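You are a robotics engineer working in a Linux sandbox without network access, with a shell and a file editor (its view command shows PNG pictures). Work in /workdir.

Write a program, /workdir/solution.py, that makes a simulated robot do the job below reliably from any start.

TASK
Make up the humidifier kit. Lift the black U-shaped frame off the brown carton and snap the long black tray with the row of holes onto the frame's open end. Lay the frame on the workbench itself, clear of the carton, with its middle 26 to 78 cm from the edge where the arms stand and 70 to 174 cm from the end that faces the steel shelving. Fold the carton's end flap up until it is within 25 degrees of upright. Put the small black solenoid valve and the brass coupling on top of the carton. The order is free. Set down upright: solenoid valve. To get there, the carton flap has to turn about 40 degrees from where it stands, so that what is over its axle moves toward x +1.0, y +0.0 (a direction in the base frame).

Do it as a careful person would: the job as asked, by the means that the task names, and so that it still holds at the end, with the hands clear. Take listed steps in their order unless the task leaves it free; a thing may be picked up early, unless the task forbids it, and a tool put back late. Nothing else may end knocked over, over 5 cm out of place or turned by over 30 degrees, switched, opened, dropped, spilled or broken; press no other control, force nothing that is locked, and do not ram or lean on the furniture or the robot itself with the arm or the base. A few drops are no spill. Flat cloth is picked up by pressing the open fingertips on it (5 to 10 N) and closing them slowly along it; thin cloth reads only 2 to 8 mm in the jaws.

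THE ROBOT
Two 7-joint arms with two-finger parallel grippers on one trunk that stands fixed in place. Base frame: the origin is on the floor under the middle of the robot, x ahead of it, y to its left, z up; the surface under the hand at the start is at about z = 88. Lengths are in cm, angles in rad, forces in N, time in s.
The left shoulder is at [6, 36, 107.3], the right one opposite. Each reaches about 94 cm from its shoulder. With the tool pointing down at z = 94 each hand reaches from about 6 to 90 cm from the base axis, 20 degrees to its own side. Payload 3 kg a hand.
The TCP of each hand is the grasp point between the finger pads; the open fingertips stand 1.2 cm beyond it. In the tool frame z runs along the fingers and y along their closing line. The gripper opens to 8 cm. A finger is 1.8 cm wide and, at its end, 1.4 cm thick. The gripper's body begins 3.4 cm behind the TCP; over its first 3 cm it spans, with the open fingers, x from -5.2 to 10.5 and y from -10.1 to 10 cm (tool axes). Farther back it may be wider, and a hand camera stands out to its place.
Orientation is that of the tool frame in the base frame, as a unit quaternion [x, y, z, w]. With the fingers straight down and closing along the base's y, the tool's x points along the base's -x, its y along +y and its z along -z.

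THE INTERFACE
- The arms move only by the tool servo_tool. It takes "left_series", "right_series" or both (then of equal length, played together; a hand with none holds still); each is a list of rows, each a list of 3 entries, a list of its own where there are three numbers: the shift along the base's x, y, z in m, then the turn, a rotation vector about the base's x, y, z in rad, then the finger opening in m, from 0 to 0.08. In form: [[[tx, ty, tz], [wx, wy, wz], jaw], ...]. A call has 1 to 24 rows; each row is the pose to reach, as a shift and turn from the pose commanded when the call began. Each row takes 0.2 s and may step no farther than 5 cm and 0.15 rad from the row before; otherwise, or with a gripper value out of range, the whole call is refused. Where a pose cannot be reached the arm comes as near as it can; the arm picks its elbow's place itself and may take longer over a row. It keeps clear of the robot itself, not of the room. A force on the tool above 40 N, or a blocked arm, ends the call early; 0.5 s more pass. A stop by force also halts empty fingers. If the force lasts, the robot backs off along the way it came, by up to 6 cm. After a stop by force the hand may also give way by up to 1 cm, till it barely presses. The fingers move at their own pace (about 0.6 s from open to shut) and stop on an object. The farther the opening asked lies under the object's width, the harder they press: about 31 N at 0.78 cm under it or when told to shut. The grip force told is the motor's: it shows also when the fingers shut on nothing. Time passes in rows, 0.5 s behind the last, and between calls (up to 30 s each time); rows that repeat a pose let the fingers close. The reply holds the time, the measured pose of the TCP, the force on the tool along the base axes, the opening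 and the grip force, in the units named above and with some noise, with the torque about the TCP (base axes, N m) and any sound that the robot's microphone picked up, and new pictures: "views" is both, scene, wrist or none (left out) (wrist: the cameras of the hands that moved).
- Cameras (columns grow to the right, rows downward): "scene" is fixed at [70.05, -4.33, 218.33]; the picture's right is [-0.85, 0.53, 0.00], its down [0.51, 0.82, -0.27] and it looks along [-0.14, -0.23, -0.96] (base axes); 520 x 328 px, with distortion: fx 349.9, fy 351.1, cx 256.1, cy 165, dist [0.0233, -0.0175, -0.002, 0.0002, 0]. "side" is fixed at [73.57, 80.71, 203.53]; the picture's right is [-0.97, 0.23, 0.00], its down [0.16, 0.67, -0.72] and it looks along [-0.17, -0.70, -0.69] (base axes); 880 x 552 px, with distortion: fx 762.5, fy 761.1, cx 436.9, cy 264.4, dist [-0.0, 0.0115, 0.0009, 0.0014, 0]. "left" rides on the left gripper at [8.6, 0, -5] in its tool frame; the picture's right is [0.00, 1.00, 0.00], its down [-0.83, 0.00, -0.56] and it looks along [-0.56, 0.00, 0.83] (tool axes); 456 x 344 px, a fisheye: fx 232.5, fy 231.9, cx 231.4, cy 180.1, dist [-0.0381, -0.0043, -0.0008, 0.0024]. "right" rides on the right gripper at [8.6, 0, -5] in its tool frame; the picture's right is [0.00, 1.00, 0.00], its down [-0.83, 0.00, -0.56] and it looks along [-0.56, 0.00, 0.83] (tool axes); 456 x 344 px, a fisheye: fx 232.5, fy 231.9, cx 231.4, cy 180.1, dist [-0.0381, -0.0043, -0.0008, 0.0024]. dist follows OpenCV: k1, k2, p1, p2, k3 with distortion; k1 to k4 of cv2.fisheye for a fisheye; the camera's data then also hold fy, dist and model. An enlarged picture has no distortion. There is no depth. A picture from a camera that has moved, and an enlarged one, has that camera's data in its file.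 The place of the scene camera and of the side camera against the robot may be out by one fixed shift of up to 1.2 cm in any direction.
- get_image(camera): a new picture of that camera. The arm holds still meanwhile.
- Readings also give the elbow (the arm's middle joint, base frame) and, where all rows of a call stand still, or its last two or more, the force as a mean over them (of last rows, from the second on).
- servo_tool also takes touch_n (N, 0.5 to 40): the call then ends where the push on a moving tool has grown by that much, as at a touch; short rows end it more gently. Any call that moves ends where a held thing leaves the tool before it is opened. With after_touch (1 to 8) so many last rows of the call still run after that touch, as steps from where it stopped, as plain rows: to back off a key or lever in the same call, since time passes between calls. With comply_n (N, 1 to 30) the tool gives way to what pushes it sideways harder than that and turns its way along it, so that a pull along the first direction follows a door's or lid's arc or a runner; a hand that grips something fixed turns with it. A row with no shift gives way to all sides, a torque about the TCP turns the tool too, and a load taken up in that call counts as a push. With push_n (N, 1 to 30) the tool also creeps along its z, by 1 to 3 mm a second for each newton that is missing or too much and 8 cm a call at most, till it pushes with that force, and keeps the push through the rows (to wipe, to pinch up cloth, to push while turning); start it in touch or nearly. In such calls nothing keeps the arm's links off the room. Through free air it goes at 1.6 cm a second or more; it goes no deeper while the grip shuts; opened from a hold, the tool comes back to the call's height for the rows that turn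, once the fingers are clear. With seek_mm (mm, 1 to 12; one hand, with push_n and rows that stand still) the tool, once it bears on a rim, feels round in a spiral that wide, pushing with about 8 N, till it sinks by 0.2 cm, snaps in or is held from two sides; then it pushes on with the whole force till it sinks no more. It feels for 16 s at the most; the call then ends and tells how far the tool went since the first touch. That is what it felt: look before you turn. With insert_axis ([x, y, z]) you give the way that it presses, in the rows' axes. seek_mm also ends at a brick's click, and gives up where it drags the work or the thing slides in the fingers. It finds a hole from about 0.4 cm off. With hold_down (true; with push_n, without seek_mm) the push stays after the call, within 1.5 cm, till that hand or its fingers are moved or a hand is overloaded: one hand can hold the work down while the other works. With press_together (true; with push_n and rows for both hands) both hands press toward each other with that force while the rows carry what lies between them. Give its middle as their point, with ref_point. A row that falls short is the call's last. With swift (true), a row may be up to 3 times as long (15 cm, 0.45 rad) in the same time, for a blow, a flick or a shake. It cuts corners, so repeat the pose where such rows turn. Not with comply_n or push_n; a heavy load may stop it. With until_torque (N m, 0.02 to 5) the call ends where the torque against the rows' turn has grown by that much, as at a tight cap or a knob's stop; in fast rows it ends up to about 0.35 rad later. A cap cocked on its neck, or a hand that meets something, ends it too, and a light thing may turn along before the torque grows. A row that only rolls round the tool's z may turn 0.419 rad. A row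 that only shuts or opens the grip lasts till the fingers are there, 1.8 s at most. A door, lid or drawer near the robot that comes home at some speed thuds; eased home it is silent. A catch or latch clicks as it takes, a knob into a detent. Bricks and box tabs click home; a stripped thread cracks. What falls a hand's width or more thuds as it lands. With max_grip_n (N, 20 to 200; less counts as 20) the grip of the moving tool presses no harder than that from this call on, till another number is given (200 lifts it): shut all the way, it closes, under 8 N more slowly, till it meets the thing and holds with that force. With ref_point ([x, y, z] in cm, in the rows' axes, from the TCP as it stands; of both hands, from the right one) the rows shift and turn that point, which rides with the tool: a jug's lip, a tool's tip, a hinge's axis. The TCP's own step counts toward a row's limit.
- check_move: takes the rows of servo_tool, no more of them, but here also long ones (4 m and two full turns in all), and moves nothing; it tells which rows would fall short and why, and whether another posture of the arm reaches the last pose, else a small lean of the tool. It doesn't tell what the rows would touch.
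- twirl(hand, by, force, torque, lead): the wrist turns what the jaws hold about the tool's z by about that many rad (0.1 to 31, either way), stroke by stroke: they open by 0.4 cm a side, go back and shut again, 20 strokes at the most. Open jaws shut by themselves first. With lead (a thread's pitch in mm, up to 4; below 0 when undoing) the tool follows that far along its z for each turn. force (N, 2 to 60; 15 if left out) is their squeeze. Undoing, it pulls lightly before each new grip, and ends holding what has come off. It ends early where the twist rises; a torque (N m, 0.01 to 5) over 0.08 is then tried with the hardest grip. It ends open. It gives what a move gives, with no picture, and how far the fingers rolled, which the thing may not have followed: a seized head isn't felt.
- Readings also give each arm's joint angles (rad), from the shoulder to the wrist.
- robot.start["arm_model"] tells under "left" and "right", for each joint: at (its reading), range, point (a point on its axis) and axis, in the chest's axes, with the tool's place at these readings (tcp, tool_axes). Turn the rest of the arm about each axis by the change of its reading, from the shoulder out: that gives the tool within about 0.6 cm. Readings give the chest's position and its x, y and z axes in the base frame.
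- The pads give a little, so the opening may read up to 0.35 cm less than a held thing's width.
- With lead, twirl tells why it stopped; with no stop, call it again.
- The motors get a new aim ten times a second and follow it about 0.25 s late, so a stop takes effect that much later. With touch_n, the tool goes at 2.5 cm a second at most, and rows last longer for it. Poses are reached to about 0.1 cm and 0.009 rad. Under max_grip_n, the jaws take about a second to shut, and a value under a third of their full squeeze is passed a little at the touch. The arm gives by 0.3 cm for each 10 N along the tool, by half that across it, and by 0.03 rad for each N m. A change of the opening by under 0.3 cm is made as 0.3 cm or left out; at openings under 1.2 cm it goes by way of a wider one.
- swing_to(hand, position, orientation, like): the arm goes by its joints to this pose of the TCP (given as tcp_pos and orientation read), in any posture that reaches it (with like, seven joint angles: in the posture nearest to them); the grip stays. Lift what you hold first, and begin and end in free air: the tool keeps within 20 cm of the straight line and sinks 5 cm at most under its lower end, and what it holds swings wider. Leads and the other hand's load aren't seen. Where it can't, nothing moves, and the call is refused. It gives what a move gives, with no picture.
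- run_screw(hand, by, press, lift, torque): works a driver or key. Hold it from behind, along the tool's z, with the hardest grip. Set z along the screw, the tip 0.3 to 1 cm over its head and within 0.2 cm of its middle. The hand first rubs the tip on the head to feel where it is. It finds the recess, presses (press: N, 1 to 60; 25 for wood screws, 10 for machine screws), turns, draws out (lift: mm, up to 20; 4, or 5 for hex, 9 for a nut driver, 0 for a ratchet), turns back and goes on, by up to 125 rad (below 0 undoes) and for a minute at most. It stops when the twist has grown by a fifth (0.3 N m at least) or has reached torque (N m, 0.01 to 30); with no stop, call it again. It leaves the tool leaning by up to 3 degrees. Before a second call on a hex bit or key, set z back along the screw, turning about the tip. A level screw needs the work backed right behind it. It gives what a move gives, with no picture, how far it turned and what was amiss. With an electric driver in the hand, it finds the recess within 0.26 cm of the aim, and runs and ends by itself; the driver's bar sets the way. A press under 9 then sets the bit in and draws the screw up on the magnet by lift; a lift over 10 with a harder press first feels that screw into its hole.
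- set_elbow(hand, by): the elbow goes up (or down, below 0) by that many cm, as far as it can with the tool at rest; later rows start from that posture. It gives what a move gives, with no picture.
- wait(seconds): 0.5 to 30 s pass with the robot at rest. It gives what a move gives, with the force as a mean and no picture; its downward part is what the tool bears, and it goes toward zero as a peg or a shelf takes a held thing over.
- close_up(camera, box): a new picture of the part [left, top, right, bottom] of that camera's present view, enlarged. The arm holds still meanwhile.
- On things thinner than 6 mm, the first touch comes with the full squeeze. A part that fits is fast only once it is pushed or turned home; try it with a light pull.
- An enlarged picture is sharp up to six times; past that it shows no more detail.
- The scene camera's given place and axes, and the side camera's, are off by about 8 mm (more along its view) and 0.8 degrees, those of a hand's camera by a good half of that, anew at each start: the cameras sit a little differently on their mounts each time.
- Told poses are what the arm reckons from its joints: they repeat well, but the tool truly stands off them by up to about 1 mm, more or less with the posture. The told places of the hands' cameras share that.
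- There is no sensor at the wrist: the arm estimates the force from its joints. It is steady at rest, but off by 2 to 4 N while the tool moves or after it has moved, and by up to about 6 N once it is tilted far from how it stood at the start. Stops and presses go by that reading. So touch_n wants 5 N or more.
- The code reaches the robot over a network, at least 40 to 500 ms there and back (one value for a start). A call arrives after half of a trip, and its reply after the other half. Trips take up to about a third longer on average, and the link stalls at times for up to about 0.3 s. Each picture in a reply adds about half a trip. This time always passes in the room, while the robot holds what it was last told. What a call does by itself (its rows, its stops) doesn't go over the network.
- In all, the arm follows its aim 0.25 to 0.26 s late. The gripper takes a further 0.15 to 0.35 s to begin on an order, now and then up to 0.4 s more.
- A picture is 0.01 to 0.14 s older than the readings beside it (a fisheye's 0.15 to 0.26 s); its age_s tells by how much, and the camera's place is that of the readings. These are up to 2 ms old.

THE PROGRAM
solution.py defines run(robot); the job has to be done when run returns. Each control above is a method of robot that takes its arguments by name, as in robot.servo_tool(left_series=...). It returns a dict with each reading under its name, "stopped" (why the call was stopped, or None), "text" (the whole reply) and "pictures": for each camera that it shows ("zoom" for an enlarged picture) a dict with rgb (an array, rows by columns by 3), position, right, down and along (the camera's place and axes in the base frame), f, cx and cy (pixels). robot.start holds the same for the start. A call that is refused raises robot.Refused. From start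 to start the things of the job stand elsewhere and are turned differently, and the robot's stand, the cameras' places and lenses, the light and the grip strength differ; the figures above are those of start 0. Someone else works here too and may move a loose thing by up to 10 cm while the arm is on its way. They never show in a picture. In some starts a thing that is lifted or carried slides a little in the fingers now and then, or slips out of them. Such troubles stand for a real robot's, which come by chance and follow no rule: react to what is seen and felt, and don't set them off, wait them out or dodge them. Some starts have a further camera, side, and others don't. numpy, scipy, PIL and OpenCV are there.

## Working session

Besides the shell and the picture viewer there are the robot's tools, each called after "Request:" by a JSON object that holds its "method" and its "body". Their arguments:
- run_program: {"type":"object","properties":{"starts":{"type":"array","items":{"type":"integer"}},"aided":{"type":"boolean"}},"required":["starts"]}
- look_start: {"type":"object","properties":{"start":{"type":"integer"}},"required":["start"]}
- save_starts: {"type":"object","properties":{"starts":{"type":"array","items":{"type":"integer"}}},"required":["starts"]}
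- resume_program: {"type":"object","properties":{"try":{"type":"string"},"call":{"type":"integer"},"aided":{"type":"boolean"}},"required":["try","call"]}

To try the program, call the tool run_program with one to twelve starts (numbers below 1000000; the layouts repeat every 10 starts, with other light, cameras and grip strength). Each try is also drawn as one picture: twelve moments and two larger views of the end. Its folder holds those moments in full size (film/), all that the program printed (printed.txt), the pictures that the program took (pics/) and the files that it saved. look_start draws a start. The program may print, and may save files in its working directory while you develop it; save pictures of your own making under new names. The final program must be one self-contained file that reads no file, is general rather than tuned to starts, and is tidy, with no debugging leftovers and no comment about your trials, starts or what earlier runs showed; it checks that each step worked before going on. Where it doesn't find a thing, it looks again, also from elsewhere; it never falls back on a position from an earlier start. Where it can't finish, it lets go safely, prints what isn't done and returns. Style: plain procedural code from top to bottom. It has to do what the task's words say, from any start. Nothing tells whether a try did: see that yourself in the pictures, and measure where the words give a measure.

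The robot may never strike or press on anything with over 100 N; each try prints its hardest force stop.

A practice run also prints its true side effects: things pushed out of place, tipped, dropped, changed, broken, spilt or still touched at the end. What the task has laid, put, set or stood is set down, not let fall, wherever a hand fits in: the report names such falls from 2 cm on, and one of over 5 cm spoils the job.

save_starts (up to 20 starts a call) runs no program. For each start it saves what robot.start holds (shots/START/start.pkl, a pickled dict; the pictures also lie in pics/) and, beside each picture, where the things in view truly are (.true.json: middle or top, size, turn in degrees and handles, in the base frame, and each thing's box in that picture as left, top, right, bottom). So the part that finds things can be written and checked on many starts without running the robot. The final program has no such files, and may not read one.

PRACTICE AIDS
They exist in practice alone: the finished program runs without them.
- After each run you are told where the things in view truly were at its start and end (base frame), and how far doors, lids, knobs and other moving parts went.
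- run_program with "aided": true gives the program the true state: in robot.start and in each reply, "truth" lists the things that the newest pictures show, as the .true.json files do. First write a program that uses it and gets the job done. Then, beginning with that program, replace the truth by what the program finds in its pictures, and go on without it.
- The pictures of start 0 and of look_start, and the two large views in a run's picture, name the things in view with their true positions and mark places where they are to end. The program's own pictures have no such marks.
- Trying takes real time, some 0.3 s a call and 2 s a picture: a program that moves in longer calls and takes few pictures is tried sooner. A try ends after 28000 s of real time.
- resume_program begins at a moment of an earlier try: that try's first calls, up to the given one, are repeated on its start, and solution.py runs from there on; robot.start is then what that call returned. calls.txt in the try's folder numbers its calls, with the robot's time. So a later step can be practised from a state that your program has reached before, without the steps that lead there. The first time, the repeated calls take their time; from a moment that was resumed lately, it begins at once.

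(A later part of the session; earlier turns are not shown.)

Request:
{"method": "run_program", "body": {"starts": [31,35,37,40,42,43,44,13], "aided": true}}

```text
start 31: the program ran to its end; ended at 470 s after 300 calls; force stops 0; side effects: none; picture: runs/028_start31/film.png
truly, at the start (base frame, cm): new pad frame middle [48.0, -4.8, 95.8], turned 180.0 degrees; grey workbench top [77.0, -35.0, 88.0], turned -90.0 degrees; carton flap middle [26.1, -2.0, 89.7], turned to 45.0 degrees (shut 0.0, open 170.0); brass coupling middle [68.6, -58.8, 89.4], turned -162.0 degrees; water panel carton middle [45.1, -2.0, 90.5], turned 0.0 degrees; solenoid valve middle [74.4, -32.6, 90.9], turned -81.0 degrees; clean distribution tray middle [50.0, -35.0, 90.5], turned 0.0 degrees
truly, at the end (base frame, cm): new pad frame middle [79.5, 0.0, 91.2], turned 180.0 degrees; grey workbench top [77.0, -35.0, 88.0], turned -90.0 degrees; carton flap middle [27.5, -1.9, 90.3], turned to 18.5 degrees (shut 0.0, open 170.0); brass coupling middle [40.7, -6.9, 94.4], turned -60.0 degrees; water panel carton middle [45.6, -1.9, 90.5], turned 0.0 degrees; solenoid valve middle [56.0, 3.0, 95.9], turned -60.0 degrees; ink pad middle [60.4, 48.5, 88.6], turned -90.0 degrees; rubber stamp middle [64.0, 60.0, 91.9], turned -86.0 degrees; cleaning cloth middle [40.5, 70.4, 88.3], its own corners [[26.1, 83.5, 88.3], [27.5, 56.7, 88.6], [54.7, 57.8, 88.1], [54.0, 84.4, 88.3]], 96% lying open; ink pad lid middle [67.8, 48.5, 88.2], turned to 180.0 degrees (shut 0.0, open 180.0)
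truly, parts that move: carton flap turns from 0 (shut) to 170 (open) degrees: 45 at the start, 18.5 to 45 on the way, 18.5 at the end; ink pad lid turns from 0 (shut) to 180 (open) degrees: 180 at the start, 180 to 180 on the way, 180 at the end; tuck tongue turns from 0 (shut) to 95 (open) degrees: -0 at the start, -0 to 0.2 on the way, 0.1 at the end; spray bottle trigger turns from 0 (shut) to 20 (open) degrees: -0 at the start, -0 to -0 on the way, -0 at the end; power switch turns from 0 (shut) to 70 (open) degrees: 0 at the start, 0 to 0 on the way, 0 at the end; humidity dial turns from 0 (shut) to 270 (open) degrees: 0 at the start, 0 to 0 on the way, 0 at the end; parcel scale tare button slides from 0 (shut) to 2 (open) mm: -0 at the start, -0 to -0 on the way, -0 at the end; water valve lever turns from 0 (shut) to 90 (open) degrees: 0 at the start, 0 to 0 on the way, 0 at the end
The kit is made up.

start 35: the program ran to its end; ended at 604 s after 339 calls; force stops 0; side effects: none; picture: runs/028_start35/film.png
truly, at the start (base frame, cm): new pad frame middle [48.0, 5.2, 95.8], turned 180.0 degrees; grey workbench top [77.0, -25.0, 88.0], turned -90.0 degrees; carton flap middle [26.1, 8.0, 89.7], turned to 45.0 degrees (shut 0.0, open 170.0); brass coupling middle [41.2, -72.7, 89.4], turned -113.0 degrees; water panel carton middle [45.1, 8.0, 90.5], turned 0.0 degrees; solenoid valve middle [51.7, -34.1, 90.9], turned 6.0 degrees; clean distribution tray middle [50.0, -25.0, 90.5], turned 0.0 degrees; tuck tongue middle [25.1, 8.0, 91.9], turned to -0.0 degrees (shut 0.0, open 95.0)
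truly, at the end (base frame, cm): new pad frame middle [80.2, 10.1, 91.3], turned 180.0 degrees; grey workbench top [77.0, -25.0, 88.0], turned -90.0 degrees; carton flap middle [27.4, 8.0, 90.3], turned to 18.5 degrees (shut 0.0, open 170.0); brass coupling middle [40.6, 3.2, 94.4], turned -30.0 degrees; water panel carton middle [45.6, 8.0, 90.5], turned 0.0 degrees; solenoid valve middle [55.3, 13.0, 95.9], turned 120.0 degrees; ink pad middle [60.4, 58.5, 88.6], turned -90.0 degrees; power switch middle [66.4, -89.5, 112.6], turned to 0.0 degrees (shut 0.0, open 70.0)
truly, parts that move: carton flap turns from 0 (shut) to 170 (open) degrees: 45 at the start, 18.5 to 45 on the way, 18.5 at the end; tuck tongue turns from 0 (shut) to 95 (open) degrees: -0 at the start, -0 to 0.3 on the way, 0.2 at the end; power switch turns from 0 (shut) to 70 (open) degrees: 0 at the start, 0 to 0 on the way, 0 at the end; ink pad lid turns from 0 (shut) to 180 (open) degrees: 180 at the start, 180 to 180 on the way, 180 at the end; parcel scale tare button slides from 0 (shut) to 2 (open) mm: -0 at the start, -0 to -0 on the way, -0 at the end; spray bottle trigger turns from 0 (shut) to 20 (open) degrees: -0 at the start, -0 to -0 on the way, -0 at the end; humidity dial turns from 0 (shut) to 270 (open) degrees: 0 at the start, 0 to 0 on the way, 0 at the end; blower switch turns from 0 (shut) to 70 (open) degrees: 0 at the start, 0 to 0 on the way, 0 at the end
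The kit is made up.

start 37: the program ran to its end; ended at 491 s after 314 calls; force stops 0; side effects: none; picture: runs/028_start37/film.png
truly, at the start (base frame, cm): new pad frame middle [48.0, 0.2, 95.8], turned 180.0 degrees; grey workbench top [77.0, -30.0, 88.0], turned -90.0 degrees; carton flap middle [26.1, 3.0, 89.7], turned to 45.0 degrees (shut 0.0, open 170.0); brass coupling middle [38.7, -70.0, 89.4], turned 134.0 degrees; water panel carton middle [45.1, 3.0, 90.5], turned 0.0 degrees; solenoid valve middle [52.9, -51.2, 90.9], turned -148.0 degrees; clean distribution tray middle [50.0, -30.0, 90.5], turned 0.0 degrees; tuck tongue middle [25.1, 3.0, 91.9], turned to -0.0 degrees (shut 0.0, open 95.0)
truly, at the end (base frame, cm): new pad frame middle [79.8, 5.1, 91.2], turned 180.0 degrees; grey workbench top [77.0, -30.0, 88.0], turned -90.0 degrees; carton flap middle [27.3, 3.1, 90.3], turned to 18.5 degrees (shut 0.0, open 170.0); brass coupling middle [40.4, -1.7, 94.4], turned -60.0 degrees; water panel carton middle [45.4, 3.1, 90.5], turned 0.0 degrees; solenoid valve middle [55.6, 8.4, 95.9], turned -60.0 degrees; ink pad middle [60.4, 53.5, 88.6], turned -90.0 degrees; rubber stamp middle [64.0, 65.0, 91.9], turned -86.0 degrees; ink pad lid middle [67.8, 53.5, 88.2], turned to 180.0 degrees (shut 0.0, open 180.0)
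truly, parts that move: carton flap turns from 0 (shut) to 170 (open) degrees: 45 at the start, 18.5 to 45 on the way, 18.5 at the end; tuck tongue turns from 0 (shut) to 95 (open) degrees: -0 at the start, -0 to 0.2 on the way, 0.2 at the end; ink pad lid turns from 0 (shut) to 180 (open) degrees: 180 at the start, 180 to 180 on the way, 180 at the end; spray bottle trigger turns from 0 (shut) to 20 (open) degrees: -0 at the start, -0 to -0 on the way, -0 at the end; power switch turns from 0 (shut) to 70 (open) degrees: 0 at the start, 0 to 0 on the way, 0 at the end; humidity dial turns from 0 (shut) to 270 (open) degrees: 0 at the start, 0 to 0 on the way, 0 at the end; blower switch turns from 0 (shut) to 70 (open) degrees: 0 at the start, 0 to 0 on the way, 0 at the end; parcel scale tare button slides from 0 (shut) to 2 (open) mm: -0 at the start, -0 to -0 on the way, -0 at the end
Setback: the coupling is no longer where it was.
The kit is made up.

start 40: the program ran to its end; ended at 520 s after 306 calls; force stops 0; side effects: none; picture: runs/028_start40/film.png
truly, at the start (base frame, cm): new pad frame middle [53.0, -4.8, 95.8], turned 180.0 degrees; grey workbench top [82.0, -35.0, 88.0], turned -90.0 degrees; carton flap middle [31.1, -2.0, 89.7], turned to 45.0 degrees (shut 0.0, open 170.0); brass coupling middle [67.0, -82.8, 89.4], turned 117.0 degrees; water panel carton middle [50.1, -2.0, 90.5], turned 0.0 degrees; solenoid valve middle [78.6, -31.0, 90.9], turned 80.0 degrees; clean distribution tray middle [55.0, -35.0, 90.5], turned 0.0 degrees; tuck tongue middle [30.1, -2.0, 91.9], turned to -0.0 degrees (shut 0.0, open 95.0)
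truly, at the end (base frame, cm): new pad frame middle [87.2, 3.9, 91.2], turned -165.0 degrees; grey workbench top [82.0, -35.0, 88.0], turned -90.0 degrees; carton flap middle [32.4, -2.0, 90.3], turned to 18.5 degrees (shut 0.0, open 170.0); brass coupling middle [45.2, -7.3, 94.4], turned 120.0 degrees; water panel carton middle [50.5, -2.0, 90.5], turned 0.0 degrees; solenoid valve middle [60.1, 2.7, 95.9], turned 120.0 degrees; ink pad middle [65.4, 48.5, 88.6], turned -90.0 degrees; cleaning cloth middle [45.5, 70.4, 88.3], its own corners [[31.1, 83.5, 88.3], [32.5, 56.7, 88.6], [59.7, 57.8, 88.1], [59.0, 84.4, 88.3]], 96% lying open
truly, parts that move: carton flap turns from 0 (shut) to 170 (open) degrees: 45 at the start, 18.4 to 45 on the way, 18.5 at the end; tuck tongue turns from 0 (shut) to 95 (open) degrees: -0 at the start, -0 to 0.3 on the way, 0.3 at the end; ink pad lid turns from 0 (shut) to 180 (open) degrees: 180 at the start, 180 to 180 on the way, 180 at the end; parcel scale tare button slides from 0 (shut) to 2 (open) mm: -0 at the start, -0 to -0 on the way, -0 at the end; spray bottle trigger turns from 0 (shut) to 20 (open) degrees: -0 at the start, -0 to -0 on the way, -0 at the end; power switch turns from 0 (shut) to 70 (open) degrees: 0 at the start, 0 to 0 on the way, 0 at the end; humidity dial turns from 0 (shut) to 270 (open) degrees: 0 at the start, 0 to 0 on the way, 0 at the end; water valve lever turns from 0 (shut) to 90 (open) degrees: 0 at the start, 0 to 0 on the way, 0 at the end
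The kit is made up.

start 42: the program ran to its end; ended at 458 s after 298 calls; force stops 0; side effects: none; picture: runs/028_start42/film.png
truly, at the start (base frame, cm): new pad frame middle [48.0, -4.8, 95.8], turned 180.0 degrees; grey workbench top [77.0, -35.0, 88.0], turned -90.0 degrees; carton flap middle [26.1, -2.0, 89.7], turned to 45.0 degrees (shut 0.0, open 170.0); brass coupling middle [36.0, -64.9, 89.4], turned -34.0 degrees; water panel carton middle [45.1, -2.0, 90.5], turned 0.0 degrees; solenoid valve middle [54.9, -47.7, 90.9], turned -19.0 degrees; clean distribution tray middle [50.0, -35.0, 90.5], turned 0.0 degrees; tuck tongue middle [25.1, -2.0, 91.9], turned to -0.0 degrees (shut 0.0, open 95.0)
truly, at the end (base frame, cm): new pad frame middle [79.8, -0.1, 91.2], turned -180.0 degrees; grey workbench top [77.0, -35.0, 88.0], turned -90.0 degrees; carton flap middle [27.4, -2.0, 90.3], turned to 18.5 degrees (shut 0.0, open 170.0); brass coupling middle [40.4, -7.1, 94.4], turned 120.0 degrees; water panel carton middle [45.5, -2.0, 90.5], turned 0.0 degrees; solenoid valve middle [55.7, 3.0, 95.9], turned -60.0 degrees; ink pad middle [60.4, 48.5, 88.6], turned -90.0 degrees; rubber stamp middle [64.0, 60.0, 91.9], turned -86.0 degrees; cleaning cloth middle [40.5, 70.4, 88.3], its own corners [[26.1, 83.5, 88.3], [27.5, 56.7, 88.6], [54.7, 57.8, 88.1], [54.0, 84.4, 88.3]], 96% lying open; ink pad lid middle [67.8, 48.5, 88.2], turned to 180.0 degrees (shut 0.0, open 180.0)
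truly, parts that move: carton flap turns from 0 (shut) to 170 (open) degrees: 45 at the start, 18.4 to 45 on the way, 18.5 at the end; tuck tongue turns from 0 (shut) to 95 (open) degrees: -0 at the start, -0 to 0.3 on the way, 0.2 at the end; ink pad lid turns from 0 (shut) to 180 (open) degrees: 180 at the start, 180 to 180 on the way, 180 at the end; parcel scale tare button slides from 0 (shut) to 2 (open) mm: -0 at the start, -0 to -0 on the way, -0 at the end; spray bottle trigger turns from 0 (shut) to 20 (open) degrees: -0 at the start, -0 to -0 on the way, -0 at the end; power switch turns from 0 (shut) to 70 (open) degrees: 0 at the start, 0 to 0 on the way, 0 at the end; humidity dial turns from 0 (shut) to 270 (open) degrees: 0 at the start, 0 to 0 on the way, 0 at the end; water valve lever turns from 0 (shut) to 90 (open) degrees: 0 at the start, 0 to 0 on the way, 0 at the end
The kit is made up.

start 43: the program ran to its end; ended at 509 s after 316 calls; force stops 0; side effects: none; picture: runs/028_start43/film.png
truly, at the start (base frame, cm): new pad frame middle [48.0, -4.8, 95.8], turned 180.0 degrees; grey workbench top [77.0, -35.0, 88.0], turned -90.0 degrees; carton flap middle [26.1, -2.0, 89.7], turned to 45.0 degrees (shut 0.0, open 170.0); brass coupling middle [67.1, -66.9, 89.4], turned -112.0 degrees; water panel carton middle [45.1, -2.0, 90.5], turned 0.0 degrees; solenoid valve middle [73.9, -29.3, 90.9], turned 8.0 degrees; clean distribution tray middle [50.0, -35.0, 90.5], turned 0.0 degrees; tuck tongue middle [25.1, -2.0, 91.9], turned to -0.0 degrees (shut 0.0, open 95.0); ink pad middle [60.4, 48.5, 88.6], turned -90.0 degrees
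truly, at the end (base frame, cm): new pad frame middle [79.5, -0.1, 91.2], turned 180.0 degrees; grey workbench top [77.0, -35.0, 88.0], turned -90.0 degrees; carton flap middle [27.2, -2.0, 90.3], turned to 18.5 degrees (shut 0.0, open 170.0); brass coupling middle [40.1, -7.0, 94.4], turned -60.0 degrees; water panel carton middle [45.4, -2.0, 90.5], turned 0.0 degrees; solenoid valve middle [54.7, 2.7, 95.9], turned 120.0 degrees; ink pad middle [60.4, 48.5, 88.6], turned -90.0 degrees; rubber stamp middle [64.0, 60.0, 91.9], turned -86.0 degrees; cleaning cloth middle [40.5, 70.4, 88.3], its own corners [[26.1, 83.5, 88.3], [27.5, 56.7, 88.6], [54.7, 57.8, 88.1], [54.0, 84.4, 88.3]], 96% lying open; ink pad lid middle [67.8, 48.5, 88.2], turned to 180.0 degrees (shut 0.0, open 180.0)
truly, parts that move: carton flap turns from 0 (shut) to 170 (open) degrees: 45 at the start, 18.5 to 45 on the way, 18.5 at the end; tuck tongue turns from 0 (shut) to 95 (open) degrees: -0 at the start, -0 to 0.3 on the way, 0.2 at the end; ink pad lid turns from 0 (shut) to 180 (open) degrees: 180 at the start, 180 to 180 on the way, 180 at the end; parcel scale tare button slides from 0 (shut) to 2 (open) mm: -0 at the start, -0 to -0 on the way, -0 at the end; spray bottle trigger turns from 0 (shut) to 20 (open) degrees: -0 at the start, -0 to -0 on the way, -0 at the end; power switch turns from 0 (shut) to 70 (open) degrees: 0 at the start, 0 to 0 on the way, 0 at the end; humidity dial turns from 0 (shut) to 270 (open) degrees: 0 at the start, 0 to 0 on the way, 0 at the end; water valve lever turns from 0 (shut) to 90 (open) degrees: 0 at the start, 0 to 0 on the way, 0 at the end
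Setback: the valve is no longer where it was.
The kit is made up.

start 44: the program ran to its end; ended at 542 s after 326 calls; force stops 0; side effects: none; picture: runs/028_start44/film.png
truly, at the start (base frame, cm): new pad frame middle [53.0, -4.8, 95.8], turned 180.0 degrees; grey workbench top [82.0, -35.0, 88.0], turned -90.0 degrees; carton flap middle [31.1, -2.0, 89.7], turned to 45.0 degrees (shut 0.0, open 170.0); brass coupling middle [32.8, -55.9, 89.4], turned 145.0 degrees; water panel carton middle [50.1, -2.0, 90.5], turned 0.0 degrees; solenoid valve middle [79.4, -55.5, 90.9], turned -49.0 degrees; clean distribution tray middle [55.0, -35.0, 90.5], turned 0.0 degrees; ink pad middle [65.4, 48.5, 88.6], turned -90.0 degrees; ink pad lid middle [72.8, 48.5, 88.2], turned to 180.0 degrees (shut 0.0, open 180.0)
truly, at the end (base frame, cm): new pad frame middle [87.0, 3.8, 91.2], turned -165.0 degrees; grey workbench top [82.0, -35.0, 88.0], turned -90.0 degrees; carton flap middle [32.3, -1.9, 90.3], turned to 18.5 degrees (shut 0.0, open 170.0); brass coupling middle [45.3, -6.9, 94.4], turned -60.0 degrees; water panel carton middle [50.5, -2.0, 90.5], turned 0.0 degrees; solenoid valve middle [60.6, 3.0, 95.9], turned -60.0 degrees; ink pad middle [65.4, 48.5, 88.6], turned -90.0 degrees; cleaning cloth middle [45.5, 70.4, 88.3], its own corners [[31.1, 83.5, 88.3], [32.5, 56.7, 88.6], [59.7, 57.8, 88.1], [59.0, 84.4, 88.3]], 96% lying open
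truly, parts that move: carton flap turns from 0 (shut) to 170 (open) degrees: 45 at the start, 18.5 to 45 on the way, 18.5 at the end; ink pad lid turns from 0 (shut) to 180 (open) degrees: 180 at the start, 180 to 180 on the way, 180 at the end; tuck tongue turns from 0 (shut) to 95 (open) degrees: -0 at the start, -0 to 0.2 on the way, 0.2 at the end; parcel scale tare button slides from 0 (shut) to 2 (open) mm: -0 at the start, -0 to -0 on the way, -0 at the end; spray bottle trigger turns from 0 (shut) to 20 (open) degrees: -0 at the start, -0 to -0 on the way, -0 at the end; power switch turns from 0 (shut) to 70 (open) degrees: 0 at the start, 0 to 0 on the way, 0 at the end
Setback: the valve slipped out of the hand.
The kit is made up.

start 13: the program ran to its end; ended at 563 s after 315 calls; force stops 0; side effects: none; picture: runs/028_start13/film.png
truly, at the start (base frame, cm): new pad frame middle [48.0, -4.8, 95.8], turned 180.0 degrees; grey workbench top [77.0, -35.0, 88.0], turned -90.0 degrees; carton flap middle [26.1, -2.0, 89.7], turned to 45.0 degrees (shut 0.0, open 170.0); brass coupling middle [67.1, -66.9, 89.4], turned -112.0 degrees; water panel carton middle [45.1, -2.0, 90.5], turned 0.0 degrees; solenoid valve middle [73.9, -29.3, 90.9], turned 8.0 degrees; clean distribution tray middle [50.0, -35.0, 90.5], turned 0.0 degrees; tuck tongue middle [25.1, -2.0, 91.9], turned to -0.0 degrees (shut 0.0, open 95.0)
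truly, at the end (base frame, cm): new pad frame middle [79.5, 0.0, 91.2], turned -180.0 degrees; grey workbench top [77.0, -35.0, 88.0], turned -90.0 degrees; carton flap middle [27.3, -2.0, 90.3], turned to 18.5 degrees (shut 0.0, open 170.0); brass coupling middle [40.6, -6.8, 94.4], turned -60.0 degrees; water panel carton middle [45.5, -2.0, 90.5], turned 0.0 degrees; solenoid valve middle [55.8, 3.3, 95.9], turned -60.0 degrees; ink pad middle [60.4, 48.5, 88.6], turned -90.0 degrees; rubber stamp middle [64.0, 60.0, 91.9], turned -86.0 degrees; cleaning cloth middle [40.5, 70.4, 88.3], its own corners [[26.1, 83.5, 88.3], [27.5, 56.7, 88.6], [54.7, 57.8, 88.1], [54.0, 84.4, 88.3]], 96% lying open; ink pad lid middle [67.8, 48.5, 88.2], turned to 180.0 degrees (shut 0.0, open 180.0)
truly, parts that move: carton flap turns from 0 (shut) to 170 (open) degrees: 45 at the start, 18.5 to 45 on the way, 18.5 at the end; tuck tongue turns from 0 (shut) to 95 (open) degrees: -0 at the start, -0 to 0.3 on the way, 0.2 at the end; ink pad lid turns from 0 (shut) to 180 (open) degrees: 180 at the start, 180 to 180 on the way, 180 at the end; parcel scale tare button slides from 0 (shut) to 2 (open) mm: -0 at the start, -0 to -0 on the way, -0 at the end; spray bottle trigger turns from 0 (shut) to 20 (open) degrees: -0 at the start, -0 to -0 on the way, -0 at the end; power switch turns from 0 (shut) to 70 (open) degrees: 0 at the start, 0 to 0 on the way, 0 at the end; water valve lever turns from 0 (shut) to 90 (open) degrees: 0 at the start, 0 to 0 on the way, 0 at the end
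Setback: the coupling is no longer where it was.
The kit is made up.
```

```bash
cd /workdir && for d in runs/028_*; do echo "== $d"; grep -E "took|down|STOP|Setback|thud|slide|real|air" $d/log.txt | cut -c1-170; done
```

```text
== runs/028_start13
[209|25|c102] took frame w 3.02 g 38.9 slant 1 lean 0
[221|27|c110] air [0.8] delta [0.23, 0.1, -0.01] [0.5, 0.1, -0.3]  err[0.19, 0.0, 0.07] y-180.0 t91
[238|28|c119] took tray w 4.5 g 39.1 slant 0 lean 0
[254|28|c132] slide (0, 0) True
[295|28|c156] down False 0.22 w 3.02
[356|35|c196] took valve w 3.2 g 39.2 slant 0 lean 0
[366|35|c199] down False 0.03 w 3.2
Setback: the coupling is no longer where it was.
[446|46|c247] took coupling w 5.2 g 39.4 slant 0 lean 0
[459|46|c251] down False -0.06 w 5.2
[562|62|c315] real 704
== runs/028_start31
[186|25|c102] took frame w 3.0 g 42.0 slant 0 lean 0
[196|27|c110] air [0.81] delta [0.47, -0.1, 0.05] [0.2, -0.4, -0.1]  err[0.11, -0.02, 0.03] y-180.0 t90
[212|28|c119] took tray w 4.5 g 42.3 slant 0 lean 0
[225|28|c132] slide (0, 0) True
[263|28|c157] down False 0.09 w 3.02
[311|35|c197] took valve w 3.2 g 42.5 slant 0 lean 0
[320|35|c200] down True -0.05 w 3.2
[369|42|c232] took coupling w 5.2 g 42.3 slant 0 lean 0
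[380|42|c236] down False 0.05 w 5.2
[470|58|c300] real 596
== runs/028_start35
[206|25|c101] took valve w 3.2 g 33.8 slant 0 lean 0
[215|25|c104] down False -0.06 w 3.2
[272|32|c136] took frame w 3.02 g 34.0 slant 0 lean 0
[284|34|c144] air [0.81] delta [-0.11, 0.03, 0.1] [0.0, 0.6, 0.4]  err[-0.11, -0.06, -0.01] y-179.0 t90
[302|35|c153] took tray w 4.5 g 33.8 slant 0 lean 0
[317|35|c166] slide (0, 0) True
[361|35|c193] down False 0.71 w 3.02
[418|42|c232] took valve w 3.2 g 33.7 slant 0 lean 0
[429|42|c236] down False 0.06 w 3.2
[485|49|c269] took coupling w 5.2 g 34.3 slant 0 lean 0
[498|49|c273] down False 0.01 w 5.2
[604|65|c339] real 778
== runs/028_start37
[182|25|c101] took frame w 3.02 g 37.8 slant 0 lean 0
[192|27|c109] air [0.81] delta [0.15, -0.04, 0.07] [0.3, 0.2, 0.1]  err[-0.08, -0.01, 0.08] y180.0 t90
[207|28|c118] took tray w 4.49 g 37.8 slant 0 lean 0
[220|28|c131] slide (0, 0) True
[257|28|c157] down False 0.2 w 3.02
[305|35|c196] took valve w 3.19 g 38.5 slant 0 lean 0
[316|35|c200] down False -0.02 w 3.19
Setback: the coupling is no longer where it was.
[391|46|c246] took coupling w 5.19 g 37.7 slant 0 lean 0
[404|46|c250] down False 0.01 w 5.19
[491|62|c314] real 626
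== runs/028_start40
[202|25|c102] took frame w 3.03 g 36.1 slant 0 lean 0
[213|27|c110] air [0.81] delta [0.17, 0.02, 0.18] [-0.3, 0.1, -0.4]  err[0.03, -0.01, 0.05] y180.0 t89
[230|28|c119] took tray w 4.8 g 35.9 slant 0 lean 0
[245|28|c132] slide (0, 0) True
[286|28|c157] down False 0.22 w 3.03
[343|35|c198] took valve w 3.21 g 35.9 slant 0 lean 0
[352|35|c201] down False 0.0 w 3.21
[407|42|c237] took coupling w 5.19 g 36.5 slant 0 lean 0
[420|42|c241] down False 0.55 w 5.19
[520|58|c306] real 643
== runs/028_start42
[181|25|c102] took frame w 3.0 g 36.5 slant 0 lean 0
[191|27|c110] air [0.79] delta [0.42, -0.03, 0.04] [-0.0, 0.2, -0.6]  err[-0.03, -0.02, 0.08] y179.0 t90
[206|28|c119] took tray w 4.48 g 37.5 slant 0 lean 0
[218|28|c132] slide (0, 0) True
[253|28|c155] down False 0.11 w 3.0
[302|35|c194] took valve w 3.19 g 37.4 slant 0 lean 0
[313|35|c198] down False -0.03 w 3.19
[361|42|c230] took coupling w 5.21 g 37.4 slant 0 lean 0
[372|42|c234] down False 0.03 w 5.21
[458|58|c298] real 575
== runs/028_start43
[186|25|c102] took frame w 3.02 g 34.9 slant 0 lean 0
[196|27|c110] air [0.8] delta [0.11, 0.01, 0.17] [-0.2, 0.2, -0.1]  err[-0.09, 0.04, 0.05] y-180.0 t90
[212|28|c119] took tray w 4.81 g 35.4 slant 0 lean 0
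[225|28|c132] slide (0, 0) True
[261|28|c155] down False 0.04 w 3.02
Setback: the valve is no longer where it was.
[350|39|c211] took valve w 3.19 g 34.6 slant 0 lean 0
[361|39|c215] down False 0.07 w 3.19
[408|46|c248] took coupling w 5.19 g 35.0 slant 0 lean 0
[420|46|c252] down False -0.07 w 5.19
[509|62|c316] real 638
== runs/028_start44
[195|25|c102] took frame w 3.02 g 34.1 slant 1 lean 0
[206|27|c110] air [0.81] delta [0.22, -0.02, 0.07] [-0.0, 0.2, -0.0]  err[0.02, 0.01, 0.03] y-180.0 t90
[223|28|c119] took tray w 4.51 g 33.9 slant 0 lean 0
[237|28|c132] slide (0, 0) True
[278|28|c159] down False 0.01 w 3.02
[332|35|c202] took valve w 3.21 g 33.5 slant 0 lean 0
[337|35|c204] STOP right stopped in row 19 (right hand): the held thing left the tool; the commanded [67.86, -20.48, 98.79]
Setback: the valve slipped out of the hand.
[373|39|c224] took valve w 3.21 g 34.1 slant 0 lean 0
[381|39|c227] down False 0.09 w 3.21
[433|46|c258] took coupling w 5.21 g 33.8 slant 0 lean 0
[446|46|c262] down False -0.04 w 5.21
[542|62|c326] real 686
```

```bash
cd /workdir && for s in 31 35 37 40 42 43 44; do echo "start $s  before: $(grep -c 'slipped out' runs/023_start$s/log.txt) [$(grep 'slipped out' runs/023_start$s/log.txt | awk '{print $3}' | xargs)]   skim: $(grep -c 'slipped out' runs/028_start$s/log.txt) [$(grep 'slipped out' runs/028_start$s/log.txt | awk '{print $3}' | xargs)]"; done; for d in runs/*_start13; do echo "$d $(grep -c 'slipped out' $d/log.txt 2>/dev/null)"; done; ls runs/023_start31 | head -20
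```

```text
start 31  before: 0 []   skim: 0 []
start 35  before: 2 [valve coupling]   skim: 0 []
start 37  before: 2 [coupling coupling]   skim: 0 []
start 40  before: 2 [coupling valve]   skim: 0 []
start 42  before: 2 [coupling coupling]   skim: 0 []
start 43  before: 2 [valve valve]   skim: 0 []
start 44  before: 2 [coupling valve]   skim: 1 [valve]
runs/011_start13 
runs/015_start13 2
runs/016_start13 0
runs/028_start13 0
calls.txt
data.pkl
film
film.png
log.txt
pics
printed.txt
solution.py
```

```bash
cd /workdir && sed '/^# ======== DEBUG/,$d' runs/023_start31/solution.py > /tmp/v023.py; diff /tmp/v023.py clean.py
```

```text
652,653c652,653
< def route(hand, goal):
<     """Poses to the goal, over the straight line and clear of all things; None if there is no such way.
---
> def manner(name):
>     """How a hand travels with this load: step ahead, steepest climb in a step, least height, gap to other things.
655c655
<     A load is carried low, so that it doesn't fall far if it slips.
---
>     Loads go low, so that they don't fall far if they slip; a small one then even stays between the fingertips.
656a657,669
>     return (3.3, 3.3, 7.0, 1.9) if name is None else (0.8, 2.4, 0.6, 1.8) if name in SMALL else (2.2, 2.2, 3.2, 3.0)
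> 
> 
> def thinned(poses, pace):
>     kept = poses[:1]
>     for pose, (place, rotation) in zip(poses[1:], poses[2:]):
>         if np.linalg.norm(place - kept[-1][0]) > pace or (rotation * kept[-1][1].inv()).magnitude() > 0.12:
>             kept.append(pose)
>     return kept + poses[-1:]
> 
> 
> def route(hand, goal):
>     """Poses to the goal, over the straight line and clear of all things; None if there is no such way."""
660c673
<     pace, lowest, margin = (2.2, 3.2, 3.0) if name else (3.3, 7.0, 1.9)
---
>     step, climb, lowest, margin = manner(name)
663c676
<         return min(headroom(solids, pose), elbowroom(solids, pose, things))
---
>         return min(headroom(solids, pose) + max(margin - lowest + 0.05, 0), elbowroom(solids, pose, things))
667c680
<         heights = np.arange(max(floor, min(start[0][2], goal[0][2]) if name else pose[0][2]), BENCH + 45, 0.7)
---
>         heights = np.arange(max(floor, min(start[0][2], goal[0][2]) if name else pose[0][2]), BENCH + 45, 0.4)
672c685
<     line = [start] + path(start, goal, pace)
---
>     line = [start] + path(start, goal, step)
676,678c689,691
<     heights = np.max(heights - pace * np.maximum(apart - 1, 0), axis=1)
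<     over = [raised(pose, z - pose[0][2]) for pose, z in zip(line, heights)]
<     legs = ((path(start, over[0], pace), room(start)), (over, margin), (path(over[-1], goal, pace), room(goal)))
---
>     heights = np.max(heights - climb * np.maximum(apart - 1, 0), axis=1)
>     over = thinned([raised(pose, z - pose[0][2]) for pose, z in zip(line, heights)], climb + 0.1)
>     legs = ((path(start, over[0], climb), room(start)), (over[1:], margin), (path(over[-1], goal, climb), room(goal)))
790c803
<     "coupling": dict(point=(0, 0, 0.3), opening=8, widths={90: (4.8, 5.5), 0: (2.0, 3.3)}, flips=(0,), share=0.45),
---
>     "coupling": dict(point=(0, 0, 0.25), opening=8, widths={90: (4.8, 5.5), 0: (2.0, 3.3)}, flips=(0,), share=0.45),
872c885
<     move(robot, hand, raised(tool(hand), 3.2), 0.7)
---
>     move(robot, hand, raised(tool(hand), manner(name)[2]), 0.7)
887c900
<     chosen = go(robot, hand, [[raised(goal, 3.2), goal] for goal in goals])
---
>     chosen = go(robot, hand, [[raised(goal, manner(name)[3]), goal] for goal in goals])
1112c1125
< def put_on_carton(robot, name, x):
---
> def put_on_carton(robot, name, place):
1121c1134
<     wanted = at(PLACES["carton"], (x, 0, 0))
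---
>     wanted = at(PLACES["carton"], place)
1128c1141
<     return put_on_carton(robot, "coupling", -5)
---
>     return put_on_carton(robot, "coupling", (-5, -5, 0))
1132c1145
<     return put_on_carton(robot, "valve", 5)
---
>     return put_on_carton(robot, "valve", (10, 5, 0))
1172c1185
<              "the coupling is not on the carton": (put_coupling, 7), "the valve is not on the carton": (put_valve, 7)}
---
>              "the valve is not on the carton": (put_valve, 8), "the coupling is not on the carton": (put_coupling, 8)}
1179,1180d1191
< 
< 
```

```bash
cd /workdir && for s in 35 37 40 42 44 41 39 30; do echo "== $s"; grep -E "coupling|STOP" runs/023_start$s/log.txt | cut -c1-210; done; for d in runs/024* runs/025* runs/026* runs/027*; do echo "== $d"; tail -30 $d/printed.txt | cut -c1-200; done
```

```text
== 35
[72|10|c41] rec coupling 34 True [0.95, 0.81, 0.7, 0.95] [41.25, -72.61, 89.3] [0.0, -0.0, 67.4] err[0.05, 0.09, -0.1] y-113.0 t0 13s
[220|25|c104] STOP right stopped in row 16 (right hand): the held thing left the tool; the commanded [52.18, -41.98, 95.17]
[414|41|c221] rec coupling 13 True 0.91 [41.17, -72.74, 89.3] [0.0, 0.0, 66.8] err[-0.03, -0.04, -0.1] y-113.0 t0 0s
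[422|42|c226] hover coupling 0.85 [-0.12, 0.09, 0.0]  err[-0.15, 0.04, -0.1] y-113.0 t0
[430|42|c230] took coupling w 5.2 g 34.1 slant 0 seat [-0.0, -0.0, 0.3] [-180.0, 0.0, 90.0] j4 2.358
[439|42|c233] STOP right stopped in row 9 (right hand): the held thing left the tool; the commanded  [40.77, -6.42, 97.72]
Setback: the coupling slipped out of the hand.
[457|45|c243] rec coupling 13 True [0.9, 0.47, 0.56, 0.92] [40.62, -9.87, 89.3] [-0.0, 0.0, 130.0] err[-0.08, -0.07, -0.1] y-50.0 t0 2s
[469|46|c248] hover coupling 0.66 [0.2, -0.18, -0.0]  err[0.12, -0.24, -0.1] y-50.0 t0
[476|46|c252] took coupling w 2.99 g 34.3 slant 0 seat [-0.0, -0.0, 0.7] [-180.0, 0.0, -0.0] j4 2.601
[492|46|c257] set coupling [40.62, 8.11, 94.3] [0.0, 0.0, -120.0]
[508|49|c266] rec coupling 13 True 0.9 [40.41, 7.75, 94.3] [0.0, 0.0, -120.3] err[-0.09, -0.05, -0.1] y60.0 t0 0s
[644|66|c343] rec coupling 13 True 0.91 [40.42, 7.75, 94.3] [-0.0, 0.0, -120.1] err[-0.08, -0.05, -0.1] y60.0 t0 0s
== 37
[62|10|c41] rec coupling 34 True [0.89, 0.76, 0.47, 0.93] [38.6, -69.95, 89.3] [-0.0, -0.0, 132.7] err[-0.1, 0.05, -0.1] y134.0 t0 11s
[300|34|c186] rec coupling 13 True 0.91 [38.64, -70.02, 89.3] [-0.0, -0.0, 133.5] err[-0.06, -0.02, -0.1] y134.0 t0 0s
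[309|35|c191] hover coupling 0.0 [0.0, 0.0, 0.0]  err[4.24, 6.28, -0.1] y143.0 t0
Setback: the coupling is no longer where it was.
[326|38|c201] rec coupling 13 True [0.92, 0.33, 0.31, 0.91] [34.37, -76.32, 89.3] [0.0, 0.0, 143.3] err[-0.03, -0.02, -0.1] y143.0 t0 2s
[337|39|c206] hover coupling 0.81 [0.11, 0.15, 0.0]  err[0.08, 0.12, -0.1] y143.0 t0
[344|39|c210] took coupling w 5.19 g 38.3 slant 0 seat [-0.0, -0.0, 0.3] [-180.0, 0.0, -90.0] j4 2.41
[347|39|c213] STOP right stopped in row 10 (right hand): the held thing left the tool; the commanded [35.62, -59.9, 92.82]
Setback: the coupling slipped out of the hand.
[362|42|c223] rec coupling 13 True [0.9, 0.31, 0.39, 0.92] [35.18, -64.84, 89.3] [-0.0, 0.0, 161.6] err[-0.02, -0.14, -0.1] y161.0 t0 2s
[373|43|c228] hover coupling 0.8 [0.06, 0.21, -0.0]  err[0.04, 0.07, -0.1] y161.0 t0
[379|43|c232] took coupling w 5.22 g 37.7 slant 0 seat [-0.0, -0.0, 0.3] [-180.0, 0.0, -90.0] j4 2.679
[385|43|c234] STOP right stopped in row 24 (right hand): the held thing left the tool; the commanded [38.82, -16.45, 97.71]
Setback: the coupling slipped out of the hand.
[401|46|c244] rec coupling 13 True [0.9, 0.46, 0.4, 0.91] [40.04, -17.69, 89.3] [0.0, 0.0, 110.6] err[0.04, 0.01, -0.1] y-69.0 t0 2s
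[412|47|c249] hover coupling 0.8 [-0.1, 0.02, -0.0]  err[-0.06, 0.02, -0.1] y-69.0 t0
[419|47|c253] took coupling w 2.15 g 38.1 slant 10 seat [-0.0, -0.0, 0.3] [180.0, 10.0, 180.0] j4 2.763
[431|47|c258] set coupling [40.29, 3.09, 94.3] [0.0, 0.0, 60.0]
[445|50|c267] rec coupling 13 True 0.93 [40.37, 3.16, 94.3] [0.0, -0.0, 60.4] err[0.07, -0.04, -0.1] y-120.0 t0 0s
[561|67|c342] rec coupling 13 True 0.91 [40.38, 3.14, 94.3] [0.0, -0.0, 60.4] err[0.08, -0.06, -0.1] y-120.0 t0 0s
== 40
[68|10|c41] rec coupling 34 True [0.95, 0.88, 0.86, 0.95] [66.98, -83.11, 89.3] [0.0, -0.0, 115.4] err[-0.02, -0.31, -0.1] y117.0 t0 14s
[333|34|c191] rec coupling 13 True 0.86 [67.05, -82.88, 89.3] [-0.0, -0.0, 117.8] err[0.05, -0.08, -0.1] y117.0 t0 0s
[342|35|c196] hover coupling 0.85 [-0.12, 0.01, -0.0]  err[-0.07, -0.08, -0.1] y117.0 t0
[350|35|c200] took coupling w 5.19 g 35.8 slant 0 seat [-0.0, -0.0, 0.3] [-180.0, 0.0, 90.0] j4 1.1
[358|35|c203] STOP right stopped in row 8 (right hand): the held thing left the tool; the commanded  [50.76, -22.04, 97.66]
Setback: the coupling slipped out of the hand.
[376|38|c213] rec coupling 13 True [0.83, 0.39, 0.36, 0.87] [60.44, -24.09, 89.3] [-0.0, 0.0, 120.9] err[0.04, 0.01, 0.0] y121.0 t120 2s
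[385|39|c218] hover coupling 0.82 [-0.17, -0.05, 0.0]  err[-0.13, -0.04, 0.0] y121.0 t120
[393|39|c222] took coupling w 5.19 g 36.1 slant 0 seat [-0.0, -0.0, 0.7] [-180.0, 0.0, 90.0] j4 2.183
[406|39|c227] set coupling [45.39, -2.11, 94.3] [0.0, 0.0, 120.0]
[421|42|c236] rec coupling 13 True 0.9 [45.65, -1.97, 94.3] [-0.0, 0.0, 119.7] err[0.05, 0.03, -0.0] y120.0 t120 0s
[457|46|c258] STOP right stopped in row 9 (right hand): the held thing left the tool; the commanded  [69.99, -20.1, 100.2]
[594|63|c341] rec coupling 13 True 0.9 [45.66, -1.98, 94.3] [0.0, -0.0, 120.0] err[0.06, 0.02, -0.0] y120.0 t120 0s
== 42
[60|10|c41] rec coupling 34 True [0.95, 0.49, 0.41, 0.95] [35.79, -65.08, 89.3] [-0.0, 0.0, 145.8] err[-0.21, -0.18, -0.1] y-34.0 t0 13s
[297|34|c186] rec coupling 13 True 0.9 [36.04, -64.92, 89.3] [0.0, 0.0, 146.3] err[0.04, -0.02, -0.1] y-34.0 t0 0s
[306|35|c191] hover coupling 0.85 [0.08, 0.05, 0.0]  err[0.12, 0.03, -0.1] y-34.0 t0
[313|35|c195] took coupling w 5.21 g 37.2 slant 0 seat [-0.0, -0.0, 0.3] [-180.0, 0.0, -90.0] j4 2.655
[318|35|c197] STOP right stopped in row 24 (right hand): the held thing left the tool; the commanded [39.28, -17.67, 97.69]
Setback: the coupling slipped out of the hand.
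[333|38|c207] rec coupling 13 False [0.33, 0.31, 0.33, 0.36]  2s
[354|42|c225] rec coupling 34 True [0.95, 0.67, 0.66, 0.95] [58.79, -26.19, 89.3] [0.0, 0.0, 54.5] err[0.19, 0.01, 0.0] y54.0 t120 3s
[371|45|c234] rec coupling 13 True 0.91 [58.72, -26.18, 89.3] [-0.0, 0.0, 54.5] err[0.12, 0.02, 0.0] y54.0 t120 0s
[379|46|c239] hover coupling 0.81 [-0.07, 0.03, 0.0]  err[0.05, 0.05, 0.0] y54.0 t120
[386|46|c243] took coupling w 2.17 g 37.3 slant 10 seat [-0.0, -0.0, 0.3] [180.0, 10.0, 180.0] j4 2.351
[388|46|c245] STOP right stopped in row 4 (right hand): the held thing left the tool; the commanded  [56.53, -23.41, 96.82]
Setback: the coupling slipped out of the hand.
[405|49|c255] rec coupling 13 True [0.9, 0.36, 0.35, 0.91] [61.66, -24.78, 89.3] [-0.0, 0.0, 80.6] err[0.16, 0.02, 0.0] y81.0 t120 2s
[414|50|c260] hover coupling 0.72 [-0.14, 0.03, 0.0]  err[0.02, 0.05, 0.0] y81.0 t120
[422|50|c264] took coupling w 2.17 g 37.3 slant 10 seat [-0.0, -0.0, 0.3] [180.0, 10.0, 180.0] j4 2.192
[435|50|c269] set coupling [40.31, -2.15, 94.3] [0.0, 0.0, 30.0]
[448|53|c278] rec coupling 13 True 0.91 [40.5, -2.06, 94.3] [0.0, -0.0, 29.0] err[0.1, 0.04, 0.0] y30.0 t120 0s
[565|70|c353] rec coupling 13 True 0.9 [40.48, -2.06, 94.3] [-0.0, 0.0, 29.5] err[0.08, 0.04, 0.0] y30.0 t120 0s
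== 44
[68|10|c41] rec coupling 34 True [0.88, 0.5, 0.49, 0.92] [32.59, -55.87, 89.3] [-0.0, 0.0, 142.8] err[-0.21, 0.03, -0.1] y145.0 t0 16s
[338|34|c192] rec coupling 13 True 0.9 [32.9, -55.94, 89.3] [-0.0, 0.0, 144.5] err[0.1, -0.04, -0.1] y145.0 t0 0s
[348|35|c197] hover coupling 0.76 [0.04, 0.07, -0.0]  err[0.14, 0.03, -0.1] y145.0 t0
[355|35|c201] took coupling w 5.21 g 34.4 slant 0 seat [-0.0, -0.0, 0.3] [-180.0, 0.0, -90.0] j4 2.909
[359|35|c203] STOP right stopped in row 17 (right hand): the held thing left the tool; the commanded [39.95, -25.03, 97.33]
Setback: the coupling slipped out of the hand.
[375|38|c213] rec coupling 13 True [0.86, 0.42, 0.32, 0.89] [33.66, -28.14, 89.3] [-0.0, 0.0, 58.5] err[-0.04, 0.06, 0.0] y-121.0 t120 4s
[385|39|c218] hover coupling 0.78 [0.0, 0.03, 0.0]  err[-0.04, 0.09, 0.0] y-121.0 t120
[393|39|c222] took coupling w 5.21 g 33.7 slant 0 seat [-0.0, -0.0, 0.3] [-180.0, 0.0, 90.0] j4 3.011
[406|39|c227] set coupling [45.22, -1.91, 94.3] [0.0, 0.0, 120.0]
[421|42|c236] rec coupling 13 True 0.88 [45.26, -1.85, 94.3] [0.0, 0.0, 120.4] err[-0.04, 0.05, -0.0] y-60.0 t120 0s
[489|50|c279] STOP right stopped in row 11 (right hand): the held thing left the tool; the commanded [66.16, -30.46, 95.23]
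[622|67|c356] rec coupling 13 True 0.92 [45.27, -1.87, 94.3] [0.0, 0.0, 119.9] err[-0.03, 0.03, -0.0] y-60.0 t120 0s
== 41
[62|10|c41] rec coupling 34 True [0.94, 0.94, 0.66, 0.94] [68.38, -58.76, 89.3] [0.0, -0.0, -161.6] err[-0.22, 0.04, -0.1] y-162.0 t0 15s
[301|34|c187] rec coupling 13 True 0.88 [68.63, -58.74, 89.3] [0.0, 0.0, -161.9] err[0.03, 0.06, -0.1] y-162.0 t0 0s
[309|35|c192] hover coupling 0.84 [-0.08, 0.08, -0.0]  err[-0.05, 0.14, -0.1] y-162.0 t0
[316|35|c196] took coupling w 5.2 g 34.6 slant 0 seat [-0.0, -0.0, 0.3] [-180.0, 0.0, -90.0] j4 1.738
[333|35|c202] set coupling [40.14, -1.86, 94.3] [0.0, 0.0, -30.0]
[347|38|c211] rec coupling 13 True 0.88 [40.31, -1.58, 94.3] [-0.0, -0.0, -29.8] err[0.01, 0.12, -0.1] y-30.0 t0 0s
[461|55|c286] rec coupling 13 True 0.9 [40.3, -1.63, 94.3] [-0.0, -0.0, -29.4] err[-0.0, 0.07, -0.1] y-30.0 t0 0s
== 39
[66|10|c41] rec coupling 34 True [0.95, 0.76, 0.53, 0.94] [57.91, -64.49, 89.3] [-0.0, -0.0, 8.4] err[-0.09, 0.01, -0.1] y-171.0 t0 12s
[316|34|c184] rec coupling 13 True 0.94 [58.1, -64.47, 89.3] [-0.0, 0.0, 9.0] err[0.1, 0.03, -0.1] y-171.0 t0 0s
[325|35|c189] hover coupling 0.88 [-0.05, 0.11, 0.0]  err[0.05, 0.13, -0.1] y-171.0 t0
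[332|35|c193] took coupling w 5.2 g 40.1 slant 0 seat [-0.0, -0.0, 0.3] [-180.0, 0.0, 90.0] j4 2.047
[349|35|c199] set coupling [40.4, 3.04, 94.3] [0.0, 0.0, 150.0]
[364|38|c208] rec coupling 13 True 0.9 [40.54, 3.13, 94.3] [0.0, 0.0, 150.0] err[0.04, 0.03, -0.1] y-30.0 t0 0s
[492|55|c283] rec coupling 13 True 0.91 [40.54, 3.13, 94.3] [0.0, -0.0, 150.2] err[0.04, 0.03, -0.1] y-30.0 t0 0s
== 30
[73|10|c41] rec coupling 34 True [0.93, 0.85, 0.48, 0.94] [66.98, -83.0, 89.3] [0.0, -0.0, 115.5] err[-0.02, -0.2, -0.1] y117.0 t0 14s
[358|34|c193] rec coupling 13 True 0.89 [67.02, -82.86, 89.3] [-0.0, -0.0, 117.8] err[0.02, -0.06, -0.1] y117.0 t0 0s
[368|35|c198] hover coupling 0.76 [-0.08, 0.07, 0.0]  err[-0.06, 0.0, -0.1] y117.0 t0
[376|35|c202] took coupling w 5.21 g 37.0 slant 0 seat [-0.0, -0.0, 0.3] [-180.0, 0.0, 90.0] j4 1.098
[395|35|c208] set coupling [45.28, -1.99, 94.3] [0.0, 0.0, 120.0]
[411|38|c217] rec coupling 13 True 0.89 [45.39, -1.89, 94.3] [0.0, -0.0, 119.4] err[-0.01, 0.01, -0.1] y119.0 t0 0s
[554|55|c293] rec coupling 13 True 0.9 [45.38, -1.91, 94.3] [0.0, -0.0, 119.2] err[-0.02, -0.01, -0.1] y119.0 t0 0s
== runs/024_start44
== runs/025_start44
== runs/026_start41
Traceback (most recent call last):
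  File "solution.py", line 1272, in run
    try: _run(Counted(robot))
         ~~~~^^^^^^^^^^^^^^^^
  File "solution.py", line 1288, in _run
    restore(robot);probe(robot)
                   ~~~~~^^^^^^^
  File "solution.py", line 1304, in probe
    move(robot,'right',raised(tool('right'),h),1.5);move(robot,'right',a,3)
                                                    ~~~~^^^^^^^^^^^^^^^^^^^
  File "solution.py", line 1248, in move
    a=tool('left')[0];r=_move(robot,hand,goal,pace,**o)
                        ~~~~~^^^^^^^^^^^^^^^^^^^^^^^^^^
  File "solution.py", line 612, in move
    return play(robot, hand, path(tool(hand), goal, pace), **options)
  File "solution.py", line 608, in play
    return all(send(robot, hand, poses[i:i + 24], **options) for i in range(0, len(poses), 24))
  File "solution.py", line 608, in <genexpr>
    return all(send(robot, hand, poses[i:i + 24], **options) for i in range(0, len(poses), 24))
               ~~~~^^^^^^^^^^^^^^^^^^^^^^^^^^^^^^^^^^^^^^^^^
  File "solution.py", line 1256, in send
    try: return _send(robot,hand,poses,**o)
                ~~~~~^^^^^^^^^^^^^^^^^^^^^^
  File "solution.py", line 603, in send
    raise Setback(f"the {hand} arm was stopped")
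<run_path>.Setback: the right arm was stopped
== runs/027_start41
3.2 2.2 0 | 0 > 61 -1 9 -6
6.3 0 0 | 61 > 61 3 1 -20
6.3 2.2 0 | 61 > 0 -2 11 -71
8.2 0 0 | 0 > 0 0 0 -39
3.2 2.2 45 | 0 > 0 0 7 3
6.3 0 45 | 0 > 0 0 0 0
6.3 2.2 45 | 0 > 0 -2 7 -21
8.2 0 45 | 0 > 0 0 0 0
3.2 2.2 -80 | 0 > 0 0 6 -9
6.3 0 -80 | 0 > 61 -1 1 23
6.3 2.2 -80 | 61 > 61 -1 6 3
8.2 0 -80 | 61 > 61 -4 7 23
3.2 2.2 0 | 61 > 61 0 7 -5
Setback('the right arm was stopped') stopped in row 5 (right hand): the held thing left the tool; the commanded pose is now the measured one
```

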